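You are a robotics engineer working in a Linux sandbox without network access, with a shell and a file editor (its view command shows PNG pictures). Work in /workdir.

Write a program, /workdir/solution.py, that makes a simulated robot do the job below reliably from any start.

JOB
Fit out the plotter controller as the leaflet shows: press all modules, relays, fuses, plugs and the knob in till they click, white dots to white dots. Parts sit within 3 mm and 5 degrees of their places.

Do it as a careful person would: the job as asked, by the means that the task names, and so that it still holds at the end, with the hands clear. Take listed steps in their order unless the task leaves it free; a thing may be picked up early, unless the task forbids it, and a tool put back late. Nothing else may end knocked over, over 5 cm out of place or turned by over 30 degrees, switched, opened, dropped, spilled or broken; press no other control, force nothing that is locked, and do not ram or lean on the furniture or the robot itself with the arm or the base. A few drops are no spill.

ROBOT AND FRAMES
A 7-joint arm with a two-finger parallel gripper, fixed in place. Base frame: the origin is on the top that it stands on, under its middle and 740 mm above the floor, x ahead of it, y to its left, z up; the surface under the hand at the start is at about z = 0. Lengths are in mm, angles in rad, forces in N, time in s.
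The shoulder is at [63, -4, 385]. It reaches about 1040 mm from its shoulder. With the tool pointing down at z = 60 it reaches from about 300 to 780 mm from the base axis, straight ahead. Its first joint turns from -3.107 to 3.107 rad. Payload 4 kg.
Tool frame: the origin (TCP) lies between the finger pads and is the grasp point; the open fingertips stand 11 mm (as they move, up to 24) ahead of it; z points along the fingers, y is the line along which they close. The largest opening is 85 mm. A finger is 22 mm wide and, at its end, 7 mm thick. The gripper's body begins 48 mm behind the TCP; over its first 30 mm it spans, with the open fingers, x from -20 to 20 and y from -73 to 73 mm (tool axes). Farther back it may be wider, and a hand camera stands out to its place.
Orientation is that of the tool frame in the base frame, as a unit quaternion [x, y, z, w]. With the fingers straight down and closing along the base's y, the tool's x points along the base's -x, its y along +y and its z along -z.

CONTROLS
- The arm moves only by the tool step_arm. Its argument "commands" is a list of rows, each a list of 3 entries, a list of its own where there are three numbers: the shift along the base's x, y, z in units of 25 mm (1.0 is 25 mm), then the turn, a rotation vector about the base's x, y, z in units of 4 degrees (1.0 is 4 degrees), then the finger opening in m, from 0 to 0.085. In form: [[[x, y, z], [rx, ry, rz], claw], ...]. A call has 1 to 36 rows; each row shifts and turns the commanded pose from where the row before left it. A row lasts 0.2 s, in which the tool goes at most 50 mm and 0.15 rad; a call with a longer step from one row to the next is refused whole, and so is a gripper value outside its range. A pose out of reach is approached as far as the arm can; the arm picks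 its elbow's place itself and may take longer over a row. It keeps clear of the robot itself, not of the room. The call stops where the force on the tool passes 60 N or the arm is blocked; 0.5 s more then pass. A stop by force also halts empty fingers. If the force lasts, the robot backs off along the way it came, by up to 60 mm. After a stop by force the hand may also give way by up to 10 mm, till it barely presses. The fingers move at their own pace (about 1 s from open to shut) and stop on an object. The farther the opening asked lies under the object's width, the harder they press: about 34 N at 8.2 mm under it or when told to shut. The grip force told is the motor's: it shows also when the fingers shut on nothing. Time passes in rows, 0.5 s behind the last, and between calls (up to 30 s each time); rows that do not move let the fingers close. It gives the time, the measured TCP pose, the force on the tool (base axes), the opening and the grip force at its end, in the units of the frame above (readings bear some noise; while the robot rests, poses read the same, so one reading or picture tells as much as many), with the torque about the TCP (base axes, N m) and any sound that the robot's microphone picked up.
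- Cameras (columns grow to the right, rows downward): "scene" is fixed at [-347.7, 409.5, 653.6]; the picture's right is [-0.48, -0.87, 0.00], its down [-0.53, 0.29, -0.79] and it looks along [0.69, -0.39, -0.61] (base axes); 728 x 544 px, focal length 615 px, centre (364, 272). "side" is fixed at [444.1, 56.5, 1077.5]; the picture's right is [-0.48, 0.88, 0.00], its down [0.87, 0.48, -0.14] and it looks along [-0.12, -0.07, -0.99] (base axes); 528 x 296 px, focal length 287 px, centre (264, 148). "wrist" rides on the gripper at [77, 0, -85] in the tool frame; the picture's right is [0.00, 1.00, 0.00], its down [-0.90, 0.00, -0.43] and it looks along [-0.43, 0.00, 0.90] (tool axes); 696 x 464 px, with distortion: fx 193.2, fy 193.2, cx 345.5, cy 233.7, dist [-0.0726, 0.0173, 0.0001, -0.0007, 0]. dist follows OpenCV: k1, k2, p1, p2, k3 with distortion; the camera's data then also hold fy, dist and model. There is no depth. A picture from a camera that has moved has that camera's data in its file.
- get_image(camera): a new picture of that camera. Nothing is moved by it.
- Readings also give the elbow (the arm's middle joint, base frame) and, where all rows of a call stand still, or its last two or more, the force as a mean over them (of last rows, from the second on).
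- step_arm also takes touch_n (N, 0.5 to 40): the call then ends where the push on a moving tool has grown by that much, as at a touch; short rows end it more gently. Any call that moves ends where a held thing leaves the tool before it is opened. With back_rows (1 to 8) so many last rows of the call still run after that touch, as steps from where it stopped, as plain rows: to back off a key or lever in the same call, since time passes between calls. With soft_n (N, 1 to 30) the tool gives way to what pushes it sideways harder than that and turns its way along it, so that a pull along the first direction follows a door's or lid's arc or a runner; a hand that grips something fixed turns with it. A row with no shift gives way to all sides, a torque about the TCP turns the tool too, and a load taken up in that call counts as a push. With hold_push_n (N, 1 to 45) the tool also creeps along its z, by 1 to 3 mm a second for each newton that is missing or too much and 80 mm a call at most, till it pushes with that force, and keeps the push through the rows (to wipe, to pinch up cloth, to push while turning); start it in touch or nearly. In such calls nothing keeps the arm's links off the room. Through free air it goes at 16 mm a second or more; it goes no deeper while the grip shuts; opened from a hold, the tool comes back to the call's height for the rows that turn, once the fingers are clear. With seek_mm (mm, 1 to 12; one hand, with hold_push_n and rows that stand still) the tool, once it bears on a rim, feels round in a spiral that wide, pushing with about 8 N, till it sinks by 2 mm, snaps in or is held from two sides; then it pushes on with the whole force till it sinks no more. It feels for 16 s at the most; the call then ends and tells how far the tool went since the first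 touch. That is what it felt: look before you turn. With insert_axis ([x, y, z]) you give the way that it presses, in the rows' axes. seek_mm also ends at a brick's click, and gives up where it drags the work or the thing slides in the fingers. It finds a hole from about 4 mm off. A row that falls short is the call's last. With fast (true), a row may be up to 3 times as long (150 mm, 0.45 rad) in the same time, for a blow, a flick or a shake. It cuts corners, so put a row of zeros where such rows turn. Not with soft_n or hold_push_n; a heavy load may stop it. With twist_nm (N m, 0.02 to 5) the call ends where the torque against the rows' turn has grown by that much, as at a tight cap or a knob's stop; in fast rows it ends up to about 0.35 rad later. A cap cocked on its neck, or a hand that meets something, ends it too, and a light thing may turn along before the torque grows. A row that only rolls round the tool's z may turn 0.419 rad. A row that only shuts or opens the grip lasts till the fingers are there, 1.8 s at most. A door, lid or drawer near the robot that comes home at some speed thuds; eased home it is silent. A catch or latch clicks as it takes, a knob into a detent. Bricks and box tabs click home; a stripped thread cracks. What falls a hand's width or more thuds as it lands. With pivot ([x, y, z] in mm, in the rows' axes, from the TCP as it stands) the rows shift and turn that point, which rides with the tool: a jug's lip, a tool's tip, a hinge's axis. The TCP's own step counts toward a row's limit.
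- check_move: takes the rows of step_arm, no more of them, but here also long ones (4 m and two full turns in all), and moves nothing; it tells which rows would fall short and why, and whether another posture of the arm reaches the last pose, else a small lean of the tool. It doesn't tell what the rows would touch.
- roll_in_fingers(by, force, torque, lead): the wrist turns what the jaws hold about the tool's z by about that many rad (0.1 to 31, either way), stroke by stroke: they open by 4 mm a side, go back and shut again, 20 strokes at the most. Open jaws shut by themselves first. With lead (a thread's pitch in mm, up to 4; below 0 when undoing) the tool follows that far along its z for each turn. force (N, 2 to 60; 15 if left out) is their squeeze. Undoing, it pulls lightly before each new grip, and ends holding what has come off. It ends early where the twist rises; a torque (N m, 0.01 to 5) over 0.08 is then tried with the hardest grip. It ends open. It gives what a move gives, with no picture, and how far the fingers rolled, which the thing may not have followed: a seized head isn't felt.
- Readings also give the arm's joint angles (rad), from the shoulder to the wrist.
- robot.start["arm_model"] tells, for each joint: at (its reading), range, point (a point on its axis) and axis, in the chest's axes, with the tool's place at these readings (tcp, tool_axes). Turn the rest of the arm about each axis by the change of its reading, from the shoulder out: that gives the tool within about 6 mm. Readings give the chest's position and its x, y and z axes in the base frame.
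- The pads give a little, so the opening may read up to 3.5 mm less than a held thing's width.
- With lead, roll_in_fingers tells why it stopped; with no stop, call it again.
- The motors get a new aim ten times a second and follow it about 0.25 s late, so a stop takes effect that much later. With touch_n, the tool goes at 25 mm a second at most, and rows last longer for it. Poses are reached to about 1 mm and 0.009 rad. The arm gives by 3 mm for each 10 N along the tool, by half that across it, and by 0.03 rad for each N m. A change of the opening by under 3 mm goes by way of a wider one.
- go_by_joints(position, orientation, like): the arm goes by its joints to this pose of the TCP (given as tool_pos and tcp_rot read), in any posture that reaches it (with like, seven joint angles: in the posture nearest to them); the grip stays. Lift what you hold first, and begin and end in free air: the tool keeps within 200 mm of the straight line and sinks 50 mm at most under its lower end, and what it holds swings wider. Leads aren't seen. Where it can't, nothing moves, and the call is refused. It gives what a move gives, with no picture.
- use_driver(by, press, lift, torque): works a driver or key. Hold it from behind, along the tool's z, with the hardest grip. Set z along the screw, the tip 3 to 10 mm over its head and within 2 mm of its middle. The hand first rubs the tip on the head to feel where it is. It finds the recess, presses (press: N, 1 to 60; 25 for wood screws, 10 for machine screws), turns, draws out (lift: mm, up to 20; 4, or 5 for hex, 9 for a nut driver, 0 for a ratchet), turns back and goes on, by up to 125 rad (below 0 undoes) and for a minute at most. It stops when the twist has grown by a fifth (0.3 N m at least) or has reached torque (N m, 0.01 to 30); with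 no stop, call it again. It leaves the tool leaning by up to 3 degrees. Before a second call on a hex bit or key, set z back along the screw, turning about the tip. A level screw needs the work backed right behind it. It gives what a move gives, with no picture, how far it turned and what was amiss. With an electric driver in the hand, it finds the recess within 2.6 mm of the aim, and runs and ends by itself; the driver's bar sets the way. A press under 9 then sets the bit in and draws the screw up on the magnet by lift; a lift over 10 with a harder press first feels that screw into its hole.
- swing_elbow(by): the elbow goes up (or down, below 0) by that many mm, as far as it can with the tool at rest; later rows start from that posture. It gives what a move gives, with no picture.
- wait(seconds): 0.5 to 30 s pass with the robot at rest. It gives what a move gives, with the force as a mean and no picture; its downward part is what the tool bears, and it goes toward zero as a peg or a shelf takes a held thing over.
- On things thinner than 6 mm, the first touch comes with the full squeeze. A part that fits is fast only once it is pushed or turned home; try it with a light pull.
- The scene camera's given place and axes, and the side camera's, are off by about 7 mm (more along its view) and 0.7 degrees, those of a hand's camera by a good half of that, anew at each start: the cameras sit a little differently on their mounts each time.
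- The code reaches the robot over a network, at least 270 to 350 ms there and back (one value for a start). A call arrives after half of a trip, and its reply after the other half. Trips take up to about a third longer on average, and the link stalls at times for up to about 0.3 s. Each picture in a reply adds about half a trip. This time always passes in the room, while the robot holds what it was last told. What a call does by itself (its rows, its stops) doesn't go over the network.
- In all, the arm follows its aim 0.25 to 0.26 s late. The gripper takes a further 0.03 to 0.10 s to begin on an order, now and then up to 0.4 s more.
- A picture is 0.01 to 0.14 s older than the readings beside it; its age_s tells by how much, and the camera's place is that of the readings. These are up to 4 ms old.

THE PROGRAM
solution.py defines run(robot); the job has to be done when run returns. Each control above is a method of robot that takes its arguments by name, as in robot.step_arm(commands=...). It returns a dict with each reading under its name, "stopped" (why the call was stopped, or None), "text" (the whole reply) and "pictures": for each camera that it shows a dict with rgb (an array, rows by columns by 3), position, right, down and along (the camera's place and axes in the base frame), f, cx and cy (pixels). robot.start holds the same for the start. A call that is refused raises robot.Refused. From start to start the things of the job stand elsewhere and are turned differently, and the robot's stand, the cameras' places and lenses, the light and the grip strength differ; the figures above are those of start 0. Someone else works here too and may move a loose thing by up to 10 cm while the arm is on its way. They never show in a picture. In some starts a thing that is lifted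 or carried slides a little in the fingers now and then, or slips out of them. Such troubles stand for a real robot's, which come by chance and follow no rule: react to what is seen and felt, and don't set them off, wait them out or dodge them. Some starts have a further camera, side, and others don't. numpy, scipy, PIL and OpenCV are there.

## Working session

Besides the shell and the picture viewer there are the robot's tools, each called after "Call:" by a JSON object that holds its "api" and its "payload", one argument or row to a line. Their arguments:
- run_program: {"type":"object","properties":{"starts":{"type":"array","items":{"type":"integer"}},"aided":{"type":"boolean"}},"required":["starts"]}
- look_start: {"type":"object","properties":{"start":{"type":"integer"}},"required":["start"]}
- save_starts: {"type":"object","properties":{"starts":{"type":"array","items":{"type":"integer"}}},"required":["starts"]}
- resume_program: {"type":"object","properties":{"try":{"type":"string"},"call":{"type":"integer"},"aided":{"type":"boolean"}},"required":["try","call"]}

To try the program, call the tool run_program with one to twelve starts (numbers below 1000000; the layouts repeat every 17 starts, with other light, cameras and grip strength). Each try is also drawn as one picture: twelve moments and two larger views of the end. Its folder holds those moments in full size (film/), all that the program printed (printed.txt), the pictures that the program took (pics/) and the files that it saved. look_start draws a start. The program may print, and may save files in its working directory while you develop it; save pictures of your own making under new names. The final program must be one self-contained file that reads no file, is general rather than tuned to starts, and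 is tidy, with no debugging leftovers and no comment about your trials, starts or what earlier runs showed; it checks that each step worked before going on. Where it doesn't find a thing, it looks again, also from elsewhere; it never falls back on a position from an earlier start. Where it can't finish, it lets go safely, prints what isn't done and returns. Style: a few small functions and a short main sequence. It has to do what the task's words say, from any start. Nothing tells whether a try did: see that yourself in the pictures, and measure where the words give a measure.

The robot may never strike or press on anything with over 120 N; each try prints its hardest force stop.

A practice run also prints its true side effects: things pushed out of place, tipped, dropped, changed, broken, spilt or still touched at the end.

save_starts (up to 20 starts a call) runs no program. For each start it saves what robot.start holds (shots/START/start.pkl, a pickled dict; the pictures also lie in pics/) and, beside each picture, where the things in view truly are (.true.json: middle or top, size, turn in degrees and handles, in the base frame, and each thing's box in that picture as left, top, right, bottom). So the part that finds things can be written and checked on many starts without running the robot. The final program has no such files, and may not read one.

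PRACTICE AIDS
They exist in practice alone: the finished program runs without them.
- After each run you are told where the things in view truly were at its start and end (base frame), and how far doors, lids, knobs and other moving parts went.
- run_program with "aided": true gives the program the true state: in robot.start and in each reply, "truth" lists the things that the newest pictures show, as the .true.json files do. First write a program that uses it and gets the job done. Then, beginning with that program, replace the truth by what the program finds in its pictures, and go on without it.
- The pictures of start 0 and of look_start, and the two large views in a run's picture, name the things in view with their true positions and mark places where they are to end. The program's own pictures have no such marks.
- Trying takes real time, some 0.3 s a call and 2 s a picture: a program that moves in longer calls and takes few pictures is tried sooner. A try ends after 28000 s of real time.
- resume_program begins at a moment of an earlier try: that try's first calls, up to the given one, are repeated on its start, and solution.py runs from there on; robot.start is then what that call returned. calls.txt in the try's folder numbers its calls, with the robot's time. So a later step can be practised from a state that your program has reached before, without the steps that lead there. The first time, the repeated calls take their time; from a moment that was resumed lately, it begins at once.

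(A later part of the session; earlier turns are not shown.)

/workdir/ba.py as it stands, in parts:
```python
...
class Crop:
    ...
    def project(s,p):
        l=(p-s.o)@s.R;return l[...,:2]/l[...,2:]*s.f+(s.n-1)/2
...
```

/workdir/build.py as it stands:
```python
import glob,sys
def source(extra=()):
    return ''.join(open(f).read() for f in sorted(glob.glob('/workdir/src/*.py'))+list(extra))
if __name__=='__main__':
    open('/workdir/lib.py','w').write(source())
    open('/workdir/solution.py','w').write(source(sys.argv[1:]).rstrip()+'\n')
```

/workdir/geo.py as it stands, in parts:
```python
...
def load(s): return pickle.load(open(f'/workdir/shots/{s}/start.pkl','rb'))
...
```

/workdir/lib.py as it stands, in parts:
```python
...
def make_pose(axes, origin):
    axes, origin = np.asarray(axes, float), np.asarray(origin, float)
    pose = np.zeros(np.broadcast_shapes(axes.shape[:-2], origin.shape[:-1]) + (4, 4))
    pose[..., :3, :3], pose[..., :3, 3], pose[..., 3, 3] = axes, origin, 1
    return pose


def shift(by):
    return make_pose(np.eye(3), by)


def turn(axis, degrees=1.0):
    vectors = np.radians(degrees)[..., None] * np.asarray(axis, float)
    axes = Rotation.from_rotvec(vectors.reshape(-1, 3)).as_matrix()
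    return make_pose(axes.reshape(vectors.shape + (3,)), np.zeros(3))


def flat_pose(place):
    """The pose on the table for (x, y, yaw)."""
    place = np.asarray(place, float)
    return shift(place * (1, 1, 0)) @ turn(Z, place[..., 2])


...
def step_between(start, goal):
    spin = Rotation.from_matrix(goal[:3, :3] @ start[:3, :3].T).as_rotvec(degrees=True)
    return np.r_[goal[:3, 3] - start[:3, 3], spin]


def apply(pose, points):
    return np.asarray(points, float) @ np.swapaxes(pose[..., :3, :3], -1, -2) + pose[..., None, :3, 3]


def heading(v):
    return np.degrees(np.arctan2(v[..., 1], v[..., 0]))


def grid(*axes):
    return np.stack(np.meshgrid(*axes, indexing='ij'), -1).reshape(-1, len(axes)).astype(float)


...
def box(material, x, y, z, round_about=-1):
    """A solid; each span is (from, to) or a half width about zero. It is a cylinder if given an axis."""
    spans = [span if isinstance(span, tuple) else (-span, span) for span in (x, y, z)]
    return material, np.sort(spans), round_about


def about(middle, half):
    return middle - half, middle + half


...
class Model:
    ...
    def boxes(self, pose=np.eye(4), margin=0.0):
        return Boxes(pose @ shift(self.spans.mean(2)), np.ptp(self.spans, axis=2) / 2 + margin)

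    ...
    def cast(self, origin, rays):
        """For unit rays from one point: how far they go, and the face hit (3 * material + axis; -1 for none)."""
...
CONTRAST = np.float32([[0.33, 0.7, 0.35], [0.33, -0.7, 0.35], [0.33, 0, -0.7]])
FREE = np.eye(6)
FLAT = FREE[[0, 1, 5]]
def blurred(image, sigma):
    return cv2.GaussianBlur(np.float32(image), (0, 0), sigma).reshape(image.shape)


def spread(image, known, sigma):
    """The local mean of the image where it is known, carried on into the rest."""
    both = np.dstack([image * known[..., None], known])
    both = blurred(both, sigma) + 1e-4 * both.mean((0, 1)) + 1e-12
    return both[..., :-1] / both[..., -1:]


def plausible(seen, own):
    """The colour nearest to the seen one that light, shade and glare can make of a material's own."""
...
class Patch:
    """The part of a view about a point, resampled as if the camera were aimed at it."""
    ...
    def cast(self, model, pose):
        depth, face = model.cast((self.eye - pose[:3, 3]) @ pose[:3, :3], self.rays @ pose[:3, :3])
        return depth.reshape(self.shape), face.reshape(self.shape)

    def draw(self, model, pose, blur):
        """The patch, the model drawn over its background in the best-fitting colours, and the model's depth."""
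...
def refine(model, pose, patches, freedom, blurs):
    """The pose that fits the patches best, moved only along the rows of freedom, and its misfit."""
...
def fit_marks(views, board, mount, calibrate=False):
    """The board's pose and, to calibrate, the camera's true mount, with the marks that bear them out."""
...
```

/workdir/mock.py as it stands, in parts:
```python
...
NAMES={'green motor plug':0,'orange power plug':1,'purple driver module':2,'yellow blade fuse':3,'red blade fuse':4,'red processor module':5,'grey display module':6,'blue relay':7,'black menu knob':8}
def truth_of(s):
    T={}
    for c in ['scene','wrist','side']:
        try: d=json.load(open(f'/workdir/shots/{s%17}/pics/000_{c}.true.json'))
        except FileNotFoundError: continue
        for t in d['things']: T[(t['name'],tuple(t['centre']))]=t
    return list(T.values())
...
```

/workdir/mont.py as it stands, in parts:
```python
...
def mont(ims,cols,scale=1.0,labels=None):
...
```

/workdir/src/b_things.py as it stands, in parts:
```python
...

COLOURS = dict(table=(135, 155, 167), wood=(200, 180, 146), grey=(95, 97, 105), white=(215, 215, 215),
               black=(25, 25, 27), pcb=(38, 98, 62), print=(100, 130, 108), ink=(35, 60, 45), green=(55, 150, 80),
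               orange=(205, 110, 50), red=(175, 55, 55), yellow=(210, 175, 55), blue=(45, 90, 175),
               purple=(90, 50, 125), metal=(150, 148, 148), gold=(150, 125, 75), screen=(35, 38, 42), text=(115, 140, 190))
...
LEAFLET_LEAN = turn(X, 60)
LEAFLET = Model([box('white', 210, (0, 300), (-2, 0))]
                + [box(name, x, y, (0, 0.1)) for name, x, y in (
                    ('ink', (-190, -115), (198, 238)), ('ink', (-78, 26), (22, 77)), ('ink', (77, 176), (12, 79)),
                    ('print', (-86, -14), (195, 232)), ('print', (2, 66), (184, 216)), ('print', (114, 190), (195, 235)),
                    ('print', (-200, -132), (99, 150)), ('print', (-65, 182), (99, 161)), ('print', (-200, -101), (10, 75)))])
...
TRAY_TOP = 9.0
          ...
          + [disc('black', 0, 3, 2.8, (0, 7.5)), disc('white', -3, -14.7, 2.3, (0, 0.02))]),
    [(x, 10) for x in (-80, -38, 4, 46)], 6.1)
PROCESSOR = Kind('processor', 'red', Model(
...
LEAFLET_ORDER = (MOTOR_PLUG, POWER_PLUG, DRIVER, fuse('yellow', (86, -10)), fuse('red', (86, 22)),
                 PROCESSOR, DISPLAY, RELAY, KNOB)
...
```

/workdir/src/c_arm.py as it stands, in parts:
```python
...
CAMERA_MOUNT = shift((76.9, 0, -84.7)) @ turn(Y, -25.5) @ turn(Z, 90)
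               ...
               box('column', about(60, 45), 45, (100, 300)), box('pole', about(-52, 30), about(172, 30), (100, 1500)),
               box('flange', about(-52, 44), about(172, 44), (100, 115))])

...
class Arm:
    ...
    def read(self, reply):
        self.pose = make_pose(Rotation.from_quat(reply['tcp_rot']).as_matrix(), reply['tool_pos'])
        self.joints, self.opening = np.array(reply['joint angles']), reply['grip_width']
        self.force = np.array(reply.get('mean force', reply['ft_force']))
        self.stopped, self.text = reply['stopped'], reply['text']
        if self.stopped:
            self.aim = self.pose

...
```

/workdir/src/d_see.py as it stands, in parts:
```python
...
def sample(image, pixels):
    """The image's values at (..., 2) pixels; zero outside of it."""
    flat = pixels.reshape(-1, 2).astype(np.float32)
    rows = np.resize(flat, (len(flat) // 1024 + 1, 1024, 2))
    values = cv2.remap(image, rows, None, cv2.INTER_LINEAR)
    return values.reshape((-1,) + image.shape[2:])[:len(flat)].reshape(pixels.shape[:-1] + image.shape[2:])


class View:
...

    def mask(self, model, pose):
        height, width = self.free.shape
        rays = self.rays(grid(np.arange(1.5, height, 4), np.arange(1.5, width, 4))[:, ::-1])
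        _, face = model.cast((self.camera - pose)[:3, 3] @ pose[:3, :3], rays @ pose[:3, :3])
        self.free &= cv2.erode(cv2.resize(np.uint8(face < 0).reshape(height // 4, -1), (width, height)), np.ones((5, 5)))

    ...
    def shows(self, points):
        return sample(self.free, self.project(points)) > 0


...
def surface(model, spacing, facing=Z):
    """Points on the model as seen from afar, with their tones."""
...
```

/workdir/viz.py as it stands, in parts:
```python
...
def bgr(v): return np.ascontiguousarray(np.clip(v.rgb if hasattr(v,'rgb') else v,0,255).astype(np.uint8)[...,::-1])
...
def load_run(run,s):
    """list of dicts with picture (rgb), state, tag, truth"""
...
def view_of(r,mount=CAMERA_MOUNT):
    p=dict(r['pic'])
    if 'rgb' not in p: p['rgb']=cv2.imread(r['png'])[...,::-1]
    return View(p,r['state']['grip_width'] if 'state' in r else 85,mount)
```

```bash
cd /workdir && python3 - <<'EOF'
s=open('src/c_arm.py').read()
s=s.replace("""about(172, 44), (100, 115))])""","""about(172, 44), (100, 115)), box('head', about(-52, 90), about(172, 90), (790, 1500))])""")
open('src/c_arm.py','w').write(s)
EOF
cat > src/f_parts.py <<'EOF'


# ---------------------------------------------------------------- finding the parts

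@dataclass(eq=False)
class Part:
    """A part as seen: how well it matches, by how much it beats its other poses, and the room to leave round it."""
    kind: Kind
    pose: np.ndarray
    match: float = 1.0
    lead: float = 1.0
    doubt: float = 0.0

    @property
    def middle(self):
        return apply(self.pose, [self.kind.model.middle])[0]


def strangeness(rgb, colours):
    """For each pixel and each colour, how badly the pixel goes with a surface of that colour."""
    seen = rgb[..., None, :]
    return np.log1p((((seen - plausible(seen, np.float32(colours))) @ CONTRAST) ** 2).sum(-1) / 8 ** 2)


def resting(model, spin, spot):
    """The model, turned by spin, with its middle over the spot and its lowest point level with it."""
    solids = model.boxes(spin)
    lowest = (solids.poses[:, 2, 3] - (np.abs(solids.poses[:, 2, :3]) * solids.halves).sum(1)).min()
    return shift(spot - np.r_[apply(spin, [model.middle])[0, :2], lowest]) @ spin


def angle_between(kind, pose, other):
    return min(np.linalg.norm(step_between(pose, other @ turn(Z, spin))[3:]) for spin in kind.spins)


def guesses(kind, views, spot):
    """Rough poses near the spot, for each way to lie, going by the colours of the part's materials."""
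    model, offsets = kind.model, grid(range(-13, 14), range(-13, 14), (0, TRAY_TOP / 2, TRAY_TOP))
    patches, spectra = [Patch(view, spot, model.radius + 16, (model.radius + 16) / 24) for view in views], []
    for patch in patches:
        rim = np.r_[patch.rgb[[0, -1], ::5], patch.rgb[::5, [0, -1]].swapaxes(0, 1)].reshape(-1, 3)
        votes = np.sort(strangeness(patch.rgb, rim))[..., 4:5] - strangeness(patch.rgb, [COLOURS[m] for m in model.materials])
        spectra.append(np.fft.rfft2(np.moveaxis(votes, 2, 0) * patch.free))
    found = []
    for (roll, pitch), yaw in itertools.product(kind.rests, range(0, 360, 15)):
        pose, scores = resting(model, turn(Z, yaw) @ turn(X, roll) @ turn(Y, pitch), spot * (1, 1, 0)), 0
        for patch, spectrum in zip(patches, spectra):
            masks = patch.cast(model, pose)[1] // 3 == np.arange(len(model.materials))[:, None, None]
            sums = np.fft.fftshift(np.fft.irfft2((spectrum * np.fft.rfft2(np.float32(masks)).conj()).sum(0), patch.shape))
            scores = scores + sample(np.float32(sums), offsets @ patch.axes[::-1].T / patch.spacing + 24)
        found.append((scores.max(), shift(offsets[scores.argmax()]) @ pose))
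    poses = []
    for _, pose in sorted(found, key=lambda entry: -entry[0]):
        if len(poses) < 14 and all(angle_between(kind, pose, other) > 50 for other in poses):
            poses.append(pose)
    return poses


def match_of(model, pose, patches):
    """How much of the detail about the model's place it explains: about 1 at best, 0 or less if it is not there."""
    explained, detail = 0, 1
    for patch in patches:
        seen, drawn, _ = patch.draw(model, pose, 0.7)
        near = (blurred(patch.cast(model, pose)[1] >= 0, 2 / patch.spacing) > 0.1) & patch.free
        bare = spread(seen, ~near & patch.free, 5 / patch.spacing)
        without, left = (np.log1p((((seen - image) @ CONTRAST) ** 2).sum(2) / 12 ** 2)[near].sum() for image in (bare, drawn))
        explained, detail = explained + without - left, detail + without + 0.1 * near.sum()
    return explained / detail


def settled(kind, pose, patches):
    """The pose with the part flat on the table or a tray if it is nearly so, fitted finely."""
    up = pose[2, :3]
    level = np.sign(up) * (np.abs(up) == np.abs(up).max())
    if up @ level < np.cos(np.radians(4.5)):
        return refine(kind.model, pose, patches, FREE, (0.7, 0.5, 0.5, 0.4))[0]
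    middle = apply(pose, [kind.model.middle])[0]
    spin = make_pose(Rotation.align_vectors([Z], [pose[:3, :3] @ level])[0].as_matrix() @ pose[:3, :3], np.zeros(3))
    flats = [resting(kind.model, spin, np.r_[middle[:2], floor]) for floor in (0, TRAY_TOP)]
    for flat in flats:
        if abs(apply(flat, [kind.model.middle])[0, 2] - middle[2]) < 2:
            return refine(kind.model, flat, patches, FLAT, (0.7, 0.5, 0.5, 0.4))[0]
    return pose


def recognise(kind, views, spot):
    """The part of this kind that best explains the views near the spot."""
    model, poses = kind.model, guesses(kind, views, spot)
    for spacing, freedom, blurs, keep in ((0.9, FREE[[0, 1, 2, 5]], (1.5, 1.5, 1, 1, 1), 6), (0.7, FREE, (1.2, 1, 1, 1, 0.7, 0.7), 3),
                                          (0.5, FREE, (0.7, 0.7, 0.5, 0.5), 3)):
        patches = [Patch(view, apply(poses[0], [model.middle])[0], model.radius + 9 * spacing, spacing) for view in views]
        poses, misfits = zip(*sorted((refine(model, pose, patches, freedom, blurs) for pose in poses), key=lambda fit: fit[1])[:keep])
    rival = min((misfit for pose, misfit in zip(poses, misfits) if angle_between(kind, pose, poses[0]) > 40), default=np.inf)
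    pose = settled(kind, poses[0], patches)
    return Part(kind, pose, match_of(model, pose, patches), 1 - misfits[0] / rival)
EOF
cat >> ba.py <<'EOF'
import mock
def run_cal(run,s):
    import os
    f=f'/workdir/tmp/mount{run}_{s}.pkl';S=load_run(run,s)
    if not os.path.exists(f):
        b=[t for t in mock.truth_of(s) if 'main board' in t['name']][0]
        pickle.dump(fit_marks([view_of(r) for r in S if r['tag']=='board'],flat_pose([*b['centre'][:2],b['yaw']]),CAMERA_MOUNT,True)[:2],open(f,'wb'))
    return (S,*pickle.load(open(f,'rb')))
def show(part,V,n=100):
    o=[]
    for v in V:
        p=Patch(v,part.middle,part.kind.model.radius+8,.4);s,d,_=p.draw(part.kind.model,part.pose,.1);o.append(cv2.resize(geo.gam(np.vstack([bgr(s).swapaxes(0,1),bgr(d).swapaxes(0,1)]),.7),(n,2*n),interpolation=cv2.INTER_AREA))
    return np.hstack(o)
EOF
cat > ev1.py <<'EOF'
from ba import *
from multiprocessing import Pool
def one(s):
    S,B,M=run_cal(11,s);T=pickle.load(open(f'runs/011_start{s}/truth.pkl','rb'));out=[];rng=np.random.default_rng(s)
    for n,t in enumerate(T):
        V=[view_of(r,M) for r in S if r['tag'].startswith(f'part {n} ')][:int(sys.argv[1])]
        if len(V)<2 or (s,t['name'])==(13,'red blade fuse'): continue
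        k=LEAFLET_ORDER[mock.NAMES[t['name']]];t0=time.time();p=recognise(k,V,np.r_[t['centre'][:2]+rng.uniform(-5,5,2),12])
        tilt=np.degrees(np.arccos(np.clip(p.pose[2,2],-1,1)));dy=(heading(p.pose[:3,0])-t['yaw']+180)%360-180
        if len(k.spins)>1: q=360/len(k.spins);dy=(dy+q/2)%q-q/2 if q>20 else 0
        if abs(p.pose[2,0])>.9: dy=0
        e=p.middle-t['centre'];bad=abs(e).max()>1.1 or abs(dy)>2.5 or abs(tilt-t['tilt'])>3
        out.append((bad,s,n,k.name,e,round(dy,1),round(tilt),t['tilt'],round(float(p.match),2),round(float(p.lead),2),round(time.time()-t0,1),show(p,V)))
    return out
R=sum(Pool(2).map(one,(0,1,2,5,7,8,12,13)),[])
sel=[r for r in R if r[0] or r[9]<.06]
for r in sel: print(*r[:-1])
G=[r for r in R if not r[0]];print(len(G),len(R),'std',np.std([r[4] for r in G],0),np.std([r[5] for r in G]),'time',np.mean([r[10] for r in R]))
print({k.name:(min(r[8] for r in G if r[3]==k.name),min(r[9] for r in G if r[3]==k.name)) for k in LEAFLET_ORDER if any(r[3]==k.name for r in G)})
if sel: cv2.imwrite('tmp/a.png',mont([r[-1] for r in sel[:18]],12//int(sys.argv[1]),1,[f'{r[1]}:{r[2]}' for r in sel]))
EOF
python3 build.py; export OMP_NUM_THREADS=1 OPENBLAS_NUM_THREADS=1; time python3 ev1.py 2
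```

```text
True 0 6 motor plug [ 0.25 -0.4   0.84] 0.8 94 90 0.76 0.13 0.6
True 0 14 display [ -1.67 -13.17   1.08] 3.3 99 23 0.6 0.0 0.9
True 1 6 motor plug [-0.41  0.59  1.56] -1.1 96 90 0.81 0.18 0.6
True 1 10 yellow fuse [0.15 0.01 0.4 ] -0.9 86 90 0.73 0.15 0.3
True 2 14 display [-0.2   0.16 -2.05] -0.4 17 24 0.75 0.04 1.0
True 5 0 driver [-0.03  0.01  0.57] 1.6 10 0 0.68 0.3 0.6
True 5 6 motor plug [-1.43 -0.68  3.74] 2.8 103 90 0.69 0.01 0.7
True 5 10 yellow fuse [-1.4   0.04 -0.96] 4.9 85 90 0.73 0.1 0.3
True 5 14 display [11.7  17.34  5.42] 78.7 88 0 0.51 0.19 1.0
True 7 0 driver [ 0.16 -0.56 -0.68] 1.2 6 0 0.66 0.2 0.6
True 7 10 yellow fuse [ 0.18 -0.69 -0.15] -0.1 86 90 0.81 0.33 0.3
True 7 14 display [10.62  8.37  0.63] 178.4 88 0 0.57 0.02 0.9
True 13 0 driver [-3.36  2.54  7.74] 21.4 13 0 0.42 0.09 0.6
True 13 1 driver [ 23.11  19.   -21.14] 174.0 67 0 0.53 0.04 0.6
True 13 2 driver [11.06 18.14 -0.67] -10.9 100 0 0.47 0.03 0.7
56 71 std [0.39 0.38 0.29] 0.6255507777232829 time 0.652112676056338
{'motor plug': (0.69, 0.18), 'power plug': (0.72, 0.08), 'driver': (0.71, 0.13), 'yellow fuse': (0.58, 0.06), 'red fuse': (0.75, 0.17), 'processor': (0.71, 0.35), 'display': (0.74, 0.18), 'relay': (0.63, 0.16), 'knob': (0.88, 0.59)}
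real	0m29.624s
user	0m54.607s
sys	0m0.454s
```

View /workdir/tmp/a.png

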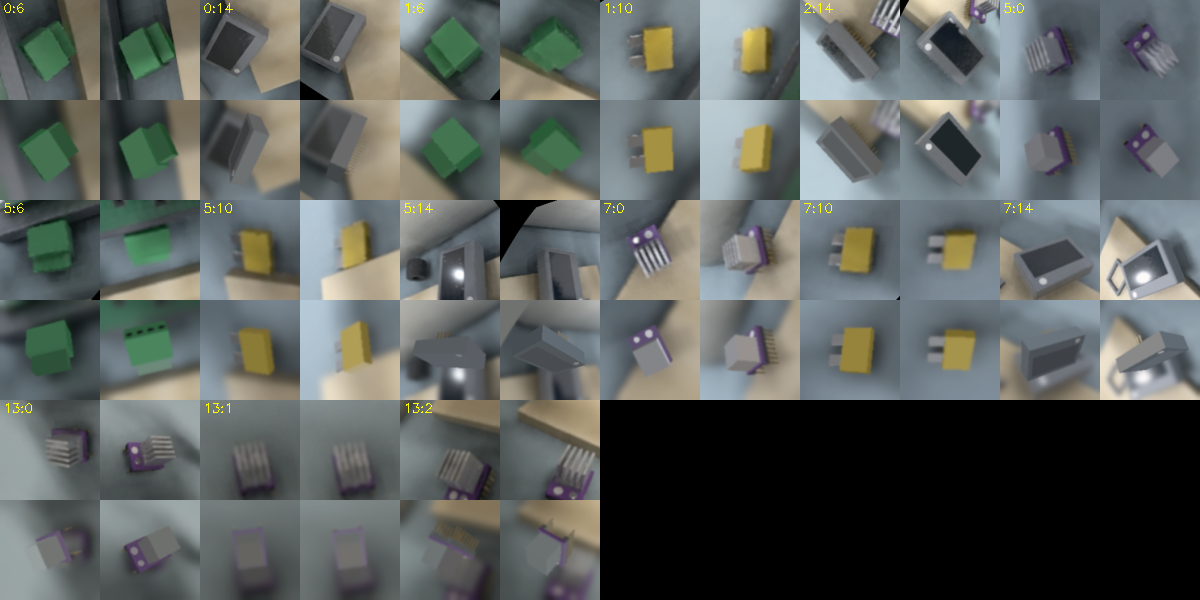

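```bash
cd /workdir && cat > t1.py <<'EOF'
from ba import *
for s in (0,1,2,5,7,8,12,13):
    S,B,M=run_cal(11,s);_,T,F,(L,N)=pickle.load(open(f'runs/011_start{s}/room.pkl','rb'))
    V=[view_of(r,M) for r in S if r['tag'] in('survey','board')]
    def col(P,q=50):
        c=np.array([np.percentile(sample(v.rgb,v.project(P))[v.shows(P)],q,axis=0) for v in V if v.shows(P).mean()>.4]);n=c/c.mean(1,keepdims=True)
        return f'{np.median(c,0).round()} {np.median(n,0)} +-{n.std(0).max():.2f}'
    print(s,'table',col(apply(F,grid(range(150,800,20),range(-420,-320,20),[0]))),'wood',col(apply(T[0],grid(range(-100,100,20),range(-100,100,20),[9]))),'white',col(apply(L@LEAFLET_LEAN,grid(range(-200,200,10),range(10,290,10),[0])),85))
EOF
python3 t1.py
```

```text
0 table [121. 136. 144.] [0.9  1.02 1.08] +-0.00 wood [198. 179. 145.] [1.13 1.03 0.84] +-0.01 white [194. 191. 183.] [1.02 1.01 0.97] +-0.00
1 table [140. 158. 166.] [0.9  1.02 1.08] +-0.01 wood [253. 234. 184.] [1.13 1.04 0.83] +-0.01 white [225. 222. 213.] [1.02 1.01 0.97] +-0.00
2 table [174. 200. 212.] [0.89 1.02 1.09] +-0.00 wood [255. 254. 216.] [1.05 1.05 0.89] +-0.02 white [227. 228. 221.] [1.01 1.01 0.98] +-0.00
5 table [ 80.  94. 104.] [0.87 1.01 1.11] +-0.02 wood [229. 212. 181.] [1.11 1.02 0.86] +-0.01 white [208. 209. 208.] [1. 1. 1.] +-0.00
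7 table [ 91. 100. 112.] [0.88 1.   1.11] +-0.02 wood [229. 212. 185.] [1.1  1.02 0.88] +-0.01 white [172. 172. 173.] [1. 1. 1.] +-0.00
8 table [112. 127. 135.] [0.9  1.01 1.08] +-0.01 wood [174. 156. 128.] [1.14 1.02 0.84] +-0.01 white [200. 197. 191.] [1.02 1.   0.98] +-0.00
12 table [169. 188. 199.] [0.91 1.02 1.07] +-0.00 wood [254. 241. 199.] [1.1  1.04 0.86] +-0.02 white [249. 246. 242.] [1.01 1.   0.98] +-0.01
13 table [118. 129. 129.] [0.94 1.03 1.03] +-0.01 wood [186. 163. 122.] [1.18 1.03 0.78] +-0.01 white [202. 193. 175.] [1.06 1.02 0.92] +-0.00
```

```bash
cd /workdir && python3 - <<'EOF'
s=open('src/d_see.py').read()
s+='''

def white_balance(views, leaflet):
    """The gains that make the leaflet's paper grey."""
    points = apply(leaflet @ LEAFLET_LEAN, surface(LEAFLET, 10)[0])
    white = np.percentile(np.concatenate([sample(view.rgb, view.project(points))[view.shows(points)] for view in views]), 75, 0)
    return np.clip(white.mean() / white, 0.85, 1.15)
'''
s=s.replace("""    def mask(self, model, pose):
        height, width = self.free.shape""","""    def mask(self, model, pose):
        \"\"\"Leaves out what the model covers.\"\"\"
        height, width = self.free.shape""")
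open('src/d_see.py','w').write(s)
s=open('src/f_parts.py').read()
s=s.replace('''def resting(''','''def edges(image, weak):
    """The direction of the edge at each pixel, as its doubled angle's cosine and sine, faded where it is weak."""
    down, right = np.gradient(blurred(image, 0.6), axis=(0, 1))
    doubled = np.stack([(down ** 2 - right ** 2).sum(2), 2 * (down * right).sum(2)])
    return doubled / (np.hypot(*doubled) + weak ** 2)


def resting(''')
s=s.replace("going by the colours of the part's materials","going by the part's colours and edges")
s=s.replace("spectra.append(np.fft.rfft2(np.moveaxis(votes, 2, 0) * patch.free))","spectra.append(np.fft.rfft2(np.r_[np.moveaxis(votes, 2, 0).clip(-1, 2), EW * edges(patch.rgb @ CONTRAST, 4)] * patch.free))")
s=s.replace("""            masks = patch.cast(model, pose)[1] // 3 == np.arange(len(model.materials))[:, None, None]
            sums = np.fft.fftshift(np.fft.irfft2((spectrum * np.fft.rfft2(np.float32(masks)).conj()).sum(0), patch.shape))
""","""            masks = patch.cast(model, pose)[1][..., None] // 3 == np.arange(len(model.materials))
            own = np.fft.rfft2(np.r_[np.moveaxis(masks, 2, 0), edges(masks, 0.3)])
            sums = np.fft.fftshift(np.fft.irfft2((spectrum * own.conj()).sum(0), patch.shape))
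""")
a=s.index('def settled');b=s.index('def recognise')
s=s[:a]+'''def settled(kind, pose, patches):
    """The pose fitted finely, and its misfit; it is flat on the table or a tray unless leaning fits clearly better."""
    model, blurs = kind.model, (1, 1, 0.7, 0.7, 0.5, 0.5)
    up = max(((turn(X, roll) @ turn(Y, pitch))[2, :3] for roll, pitch in kind.rests), key=lambda way: way @ pose[2, :3])
    spin = make_pose(Rotation.align_vectors([Z], [pose[:3, :3] @ up])[0].as_matrix() @ pose[:3, :3], np.zeros(3))
    middle = apply(pose, [model.middle])[0]
    flat = min((refine(model, resting(model, spin, np.r_[middle[:2], floor]), patches, FLAT, blurs) for floor in (0, TRAY_TOP)),
               key=lambda fit: fit[1])
    leaning = refine(model, pose, patches, FREE, blurs * 2)
    DBG.append((flat[1]-leaning[1])/len(patches)/model.radius)
    return min(flat, (leaning[0], leaning[1] + LP * len(patches) * model.radius), key=lambda fit: fit[1])


'''+'''def recognise(kind, views, spot):
    """The part of this kind that best explains the views near the spot."""
    model, poses = kind.model, guesses(kind, views, spot)
    patches = [Patch(view, spot, model.radius + 14, 0.9) for view in views]
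    for freedom, blurs, keep in ((FREE[[0, 1, 2, 5]], (1.5, 1.5, 1, 1, 1), 6), (FREE, (1.5, 1.2, 1, 1, 1, 0.8), 3)):
        poses = [pose for pose, _ in sorted((refine(model, pose, patches, freedom, blurs) for pose in poses), key=lambda fit: fit[1])[:keep]]
    patches = [Patch(view, apply(poses[0], [model.middle])[0], model.radius + 6, 0.5) for view in views]
    (pose, misfit), *others = sorted((settled(kind, pose, patches) for pose in poses), key=lambda fit: fit[1])
    rival = min((fit[1] for fit in others if angle_between(kind, pose, fit[0]) > 40), default=np.inf)
    return Part(kind, pose, match_of(model, pose, patches), rival - misfit)
EW,LP,DBG=3,1.5,[]
'''
open('src/f_parts.py','w').write(s)
s=open('src/b_things.py').read()
s=s.replace("[(x, 10) for x in (-80, -38, 4, 46)], 6.1)","[(x, 10) for x in (-80, -38, 4, 46)], 6.1, rests=((0, 0), (96, 0), (-118, 0), (0, 98), (0, -98), (180, 0)))")
s=s.replace("table=(135, 155, 167), wood=(200, 180, 146)","table=(130, 151, 166), wood=(200, 184, 156)")
open('src/b_things.py','w').write(s)
s=open('ev1.py').read()
s=s.replace("rng=np.random.default_rng(s)","rng=np.random.default_rng(s);wb=white_balance([view_of(r,M) for r in S if r['tag']=='room'],pickle.load(open(f'runs/011_start{s}/room.pkl','rb'))[3][0])")
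s=s.replace("        k=LEAFLET_ORDER","        for v in V: v.rgb*=wb\n        DBG.clear();k=LEAFLET_ORDER").replace("round(time.time()-t0,1),show","round(time.time()-t0,1),round(float(DBG[0]),1),show").replace("r[9]<.06","r[9]<15 or r[11]>.8")
s+="print('leaning',[(r[3],r[6],r[7],r[11]) for r in R if r[7]%90])\n"
open('ev1.py','w').write(s)
EOF
python3 build.py; export OMP_NUM_THREADS=1 OPENBLAS_NUM_THREADS=1; time python3 ev1.py 3
```

```text
False 0 4 motor plug [0.56 0.46 0.01] 0.5 0 0 0.85 299.48 1.7 1.5
False 0 9 red fuse [-0.    0.15  0.15] -0.2 102 101 0.82 433.22 0.7 12.0
True 0 14 display [-0.28  0.35 -0.98] -2.2 11 23 0.63 213.25 2.6 7.6
False 1 8 power plug [0.34 0.45 0.01] -1.7 0 0 0.83 345.3 1.3 1.3
True 1 10 yellow fuse [-0.05  0.14 -0.03] -1.9 85 90 0.71 284.41 0.7 2.6
False 2 8 power plug [ 0.16  0.25 -0.34] -0.5 1 0 0.83 353.73 1.4 1.7
False 2 9 red fuse [0.23 0.33 0.08] 0.4 112 115 0.78 298.0 0.9 17.7
False 2 10 yellow fuse [-0.11  0.17 -0.03] 0.7 91 90 0.73 382.69 0.9 2.3
True 2 14 display [ 2.35 -0.07 -0.68] 179.0 12 24 0.67 527.1 3.5 9.2
True 5 6 motor plug [-0.63  0.29  0.01] 5.3 90 90 0.69 208.88 1.8 0.5
True 5 10 yellow fuse [-1.07 -0.2  -0.6 ] 3.0 90 90 0.71 84.51 1.0 -0.8
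False 7 10 yellow fuse [ 0.17 -0.68  0.06] -0.4 90 90 0.8 239.02 0.8 1.9
False 7 11 relay [-0.34 -0.13 -0.09] -0.4 0 0 0.81 638.55 1.5 1.1
False 7 13 processor [-0.38 -0.31 -0.35] -0.0 15 16 0.83 2288.89 4.0 34.5
False 8 9 red fuse [-0.2  -0.81 -0.21] -0.0 89 90 0.82 196.42 1.0 1.7
False 8 10 yellow fuse [ 0.56 -0.05  0.2 ] 0.4 89 90 0.8 196.71 1.0 3.5
False 12 0 driver [-0.25 -0.42 -1.05] 0 97 98 0.79 432.06 2.3 2.2
False 12 1 driver [-0.22 -0.11 -0.1 ] -0.0 0 0 0.74 363.65 2.7 1.2
False 12 4 motor plug [-0.19 -0.09  0.01] -0.1 0 0 0.81 384.26 2.3 1.3
False 12 11 relay [ 0.39  0.69 -0.7 ] 0.3 90 90 0.75 35.25 2.4 0.9
False 13 9 yellow fuse [-0.62  0.66 -0.16] 2.1 97 98 0.59 226.69 1.4 3.3
False 13 12 processor [-0.06  0.39  0.15] -0.1 0 0 0.75 1766.04 4.8 1.4
66 71 std [0.36 0.37 0.27] 0.6536399460432026 time 2.0676056338028173
{'motor plug': (0.66, 183.72), 'power plug': (0.75, 22.09), 'driver': (0.58, 207.33), 'yellow fuse': (0.59, 196.71), 'red fuse': (0.77, 163.55), 'processor': (0.74, 1712.61), 'display': (0.71, 739.97), 'relay': (0.71, 35.25), 'knob': (0.87, 1389.56)}
leaning [('red fuse', 102, 101, 12.0), ('display', 11, 23, 7.6), ('red fuse', 112, 115, 17.7), ('display', 12, 24, 9.2), ('processor', 15, 16, 34.5), ('driver', 98, 98, 0.7), ('driver', 97, 98, 2.2), ('yellow fuse', 97, 98, 3.3)]
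real	1m21.420s
user	2m32.211s
sys	0m0.359s
```

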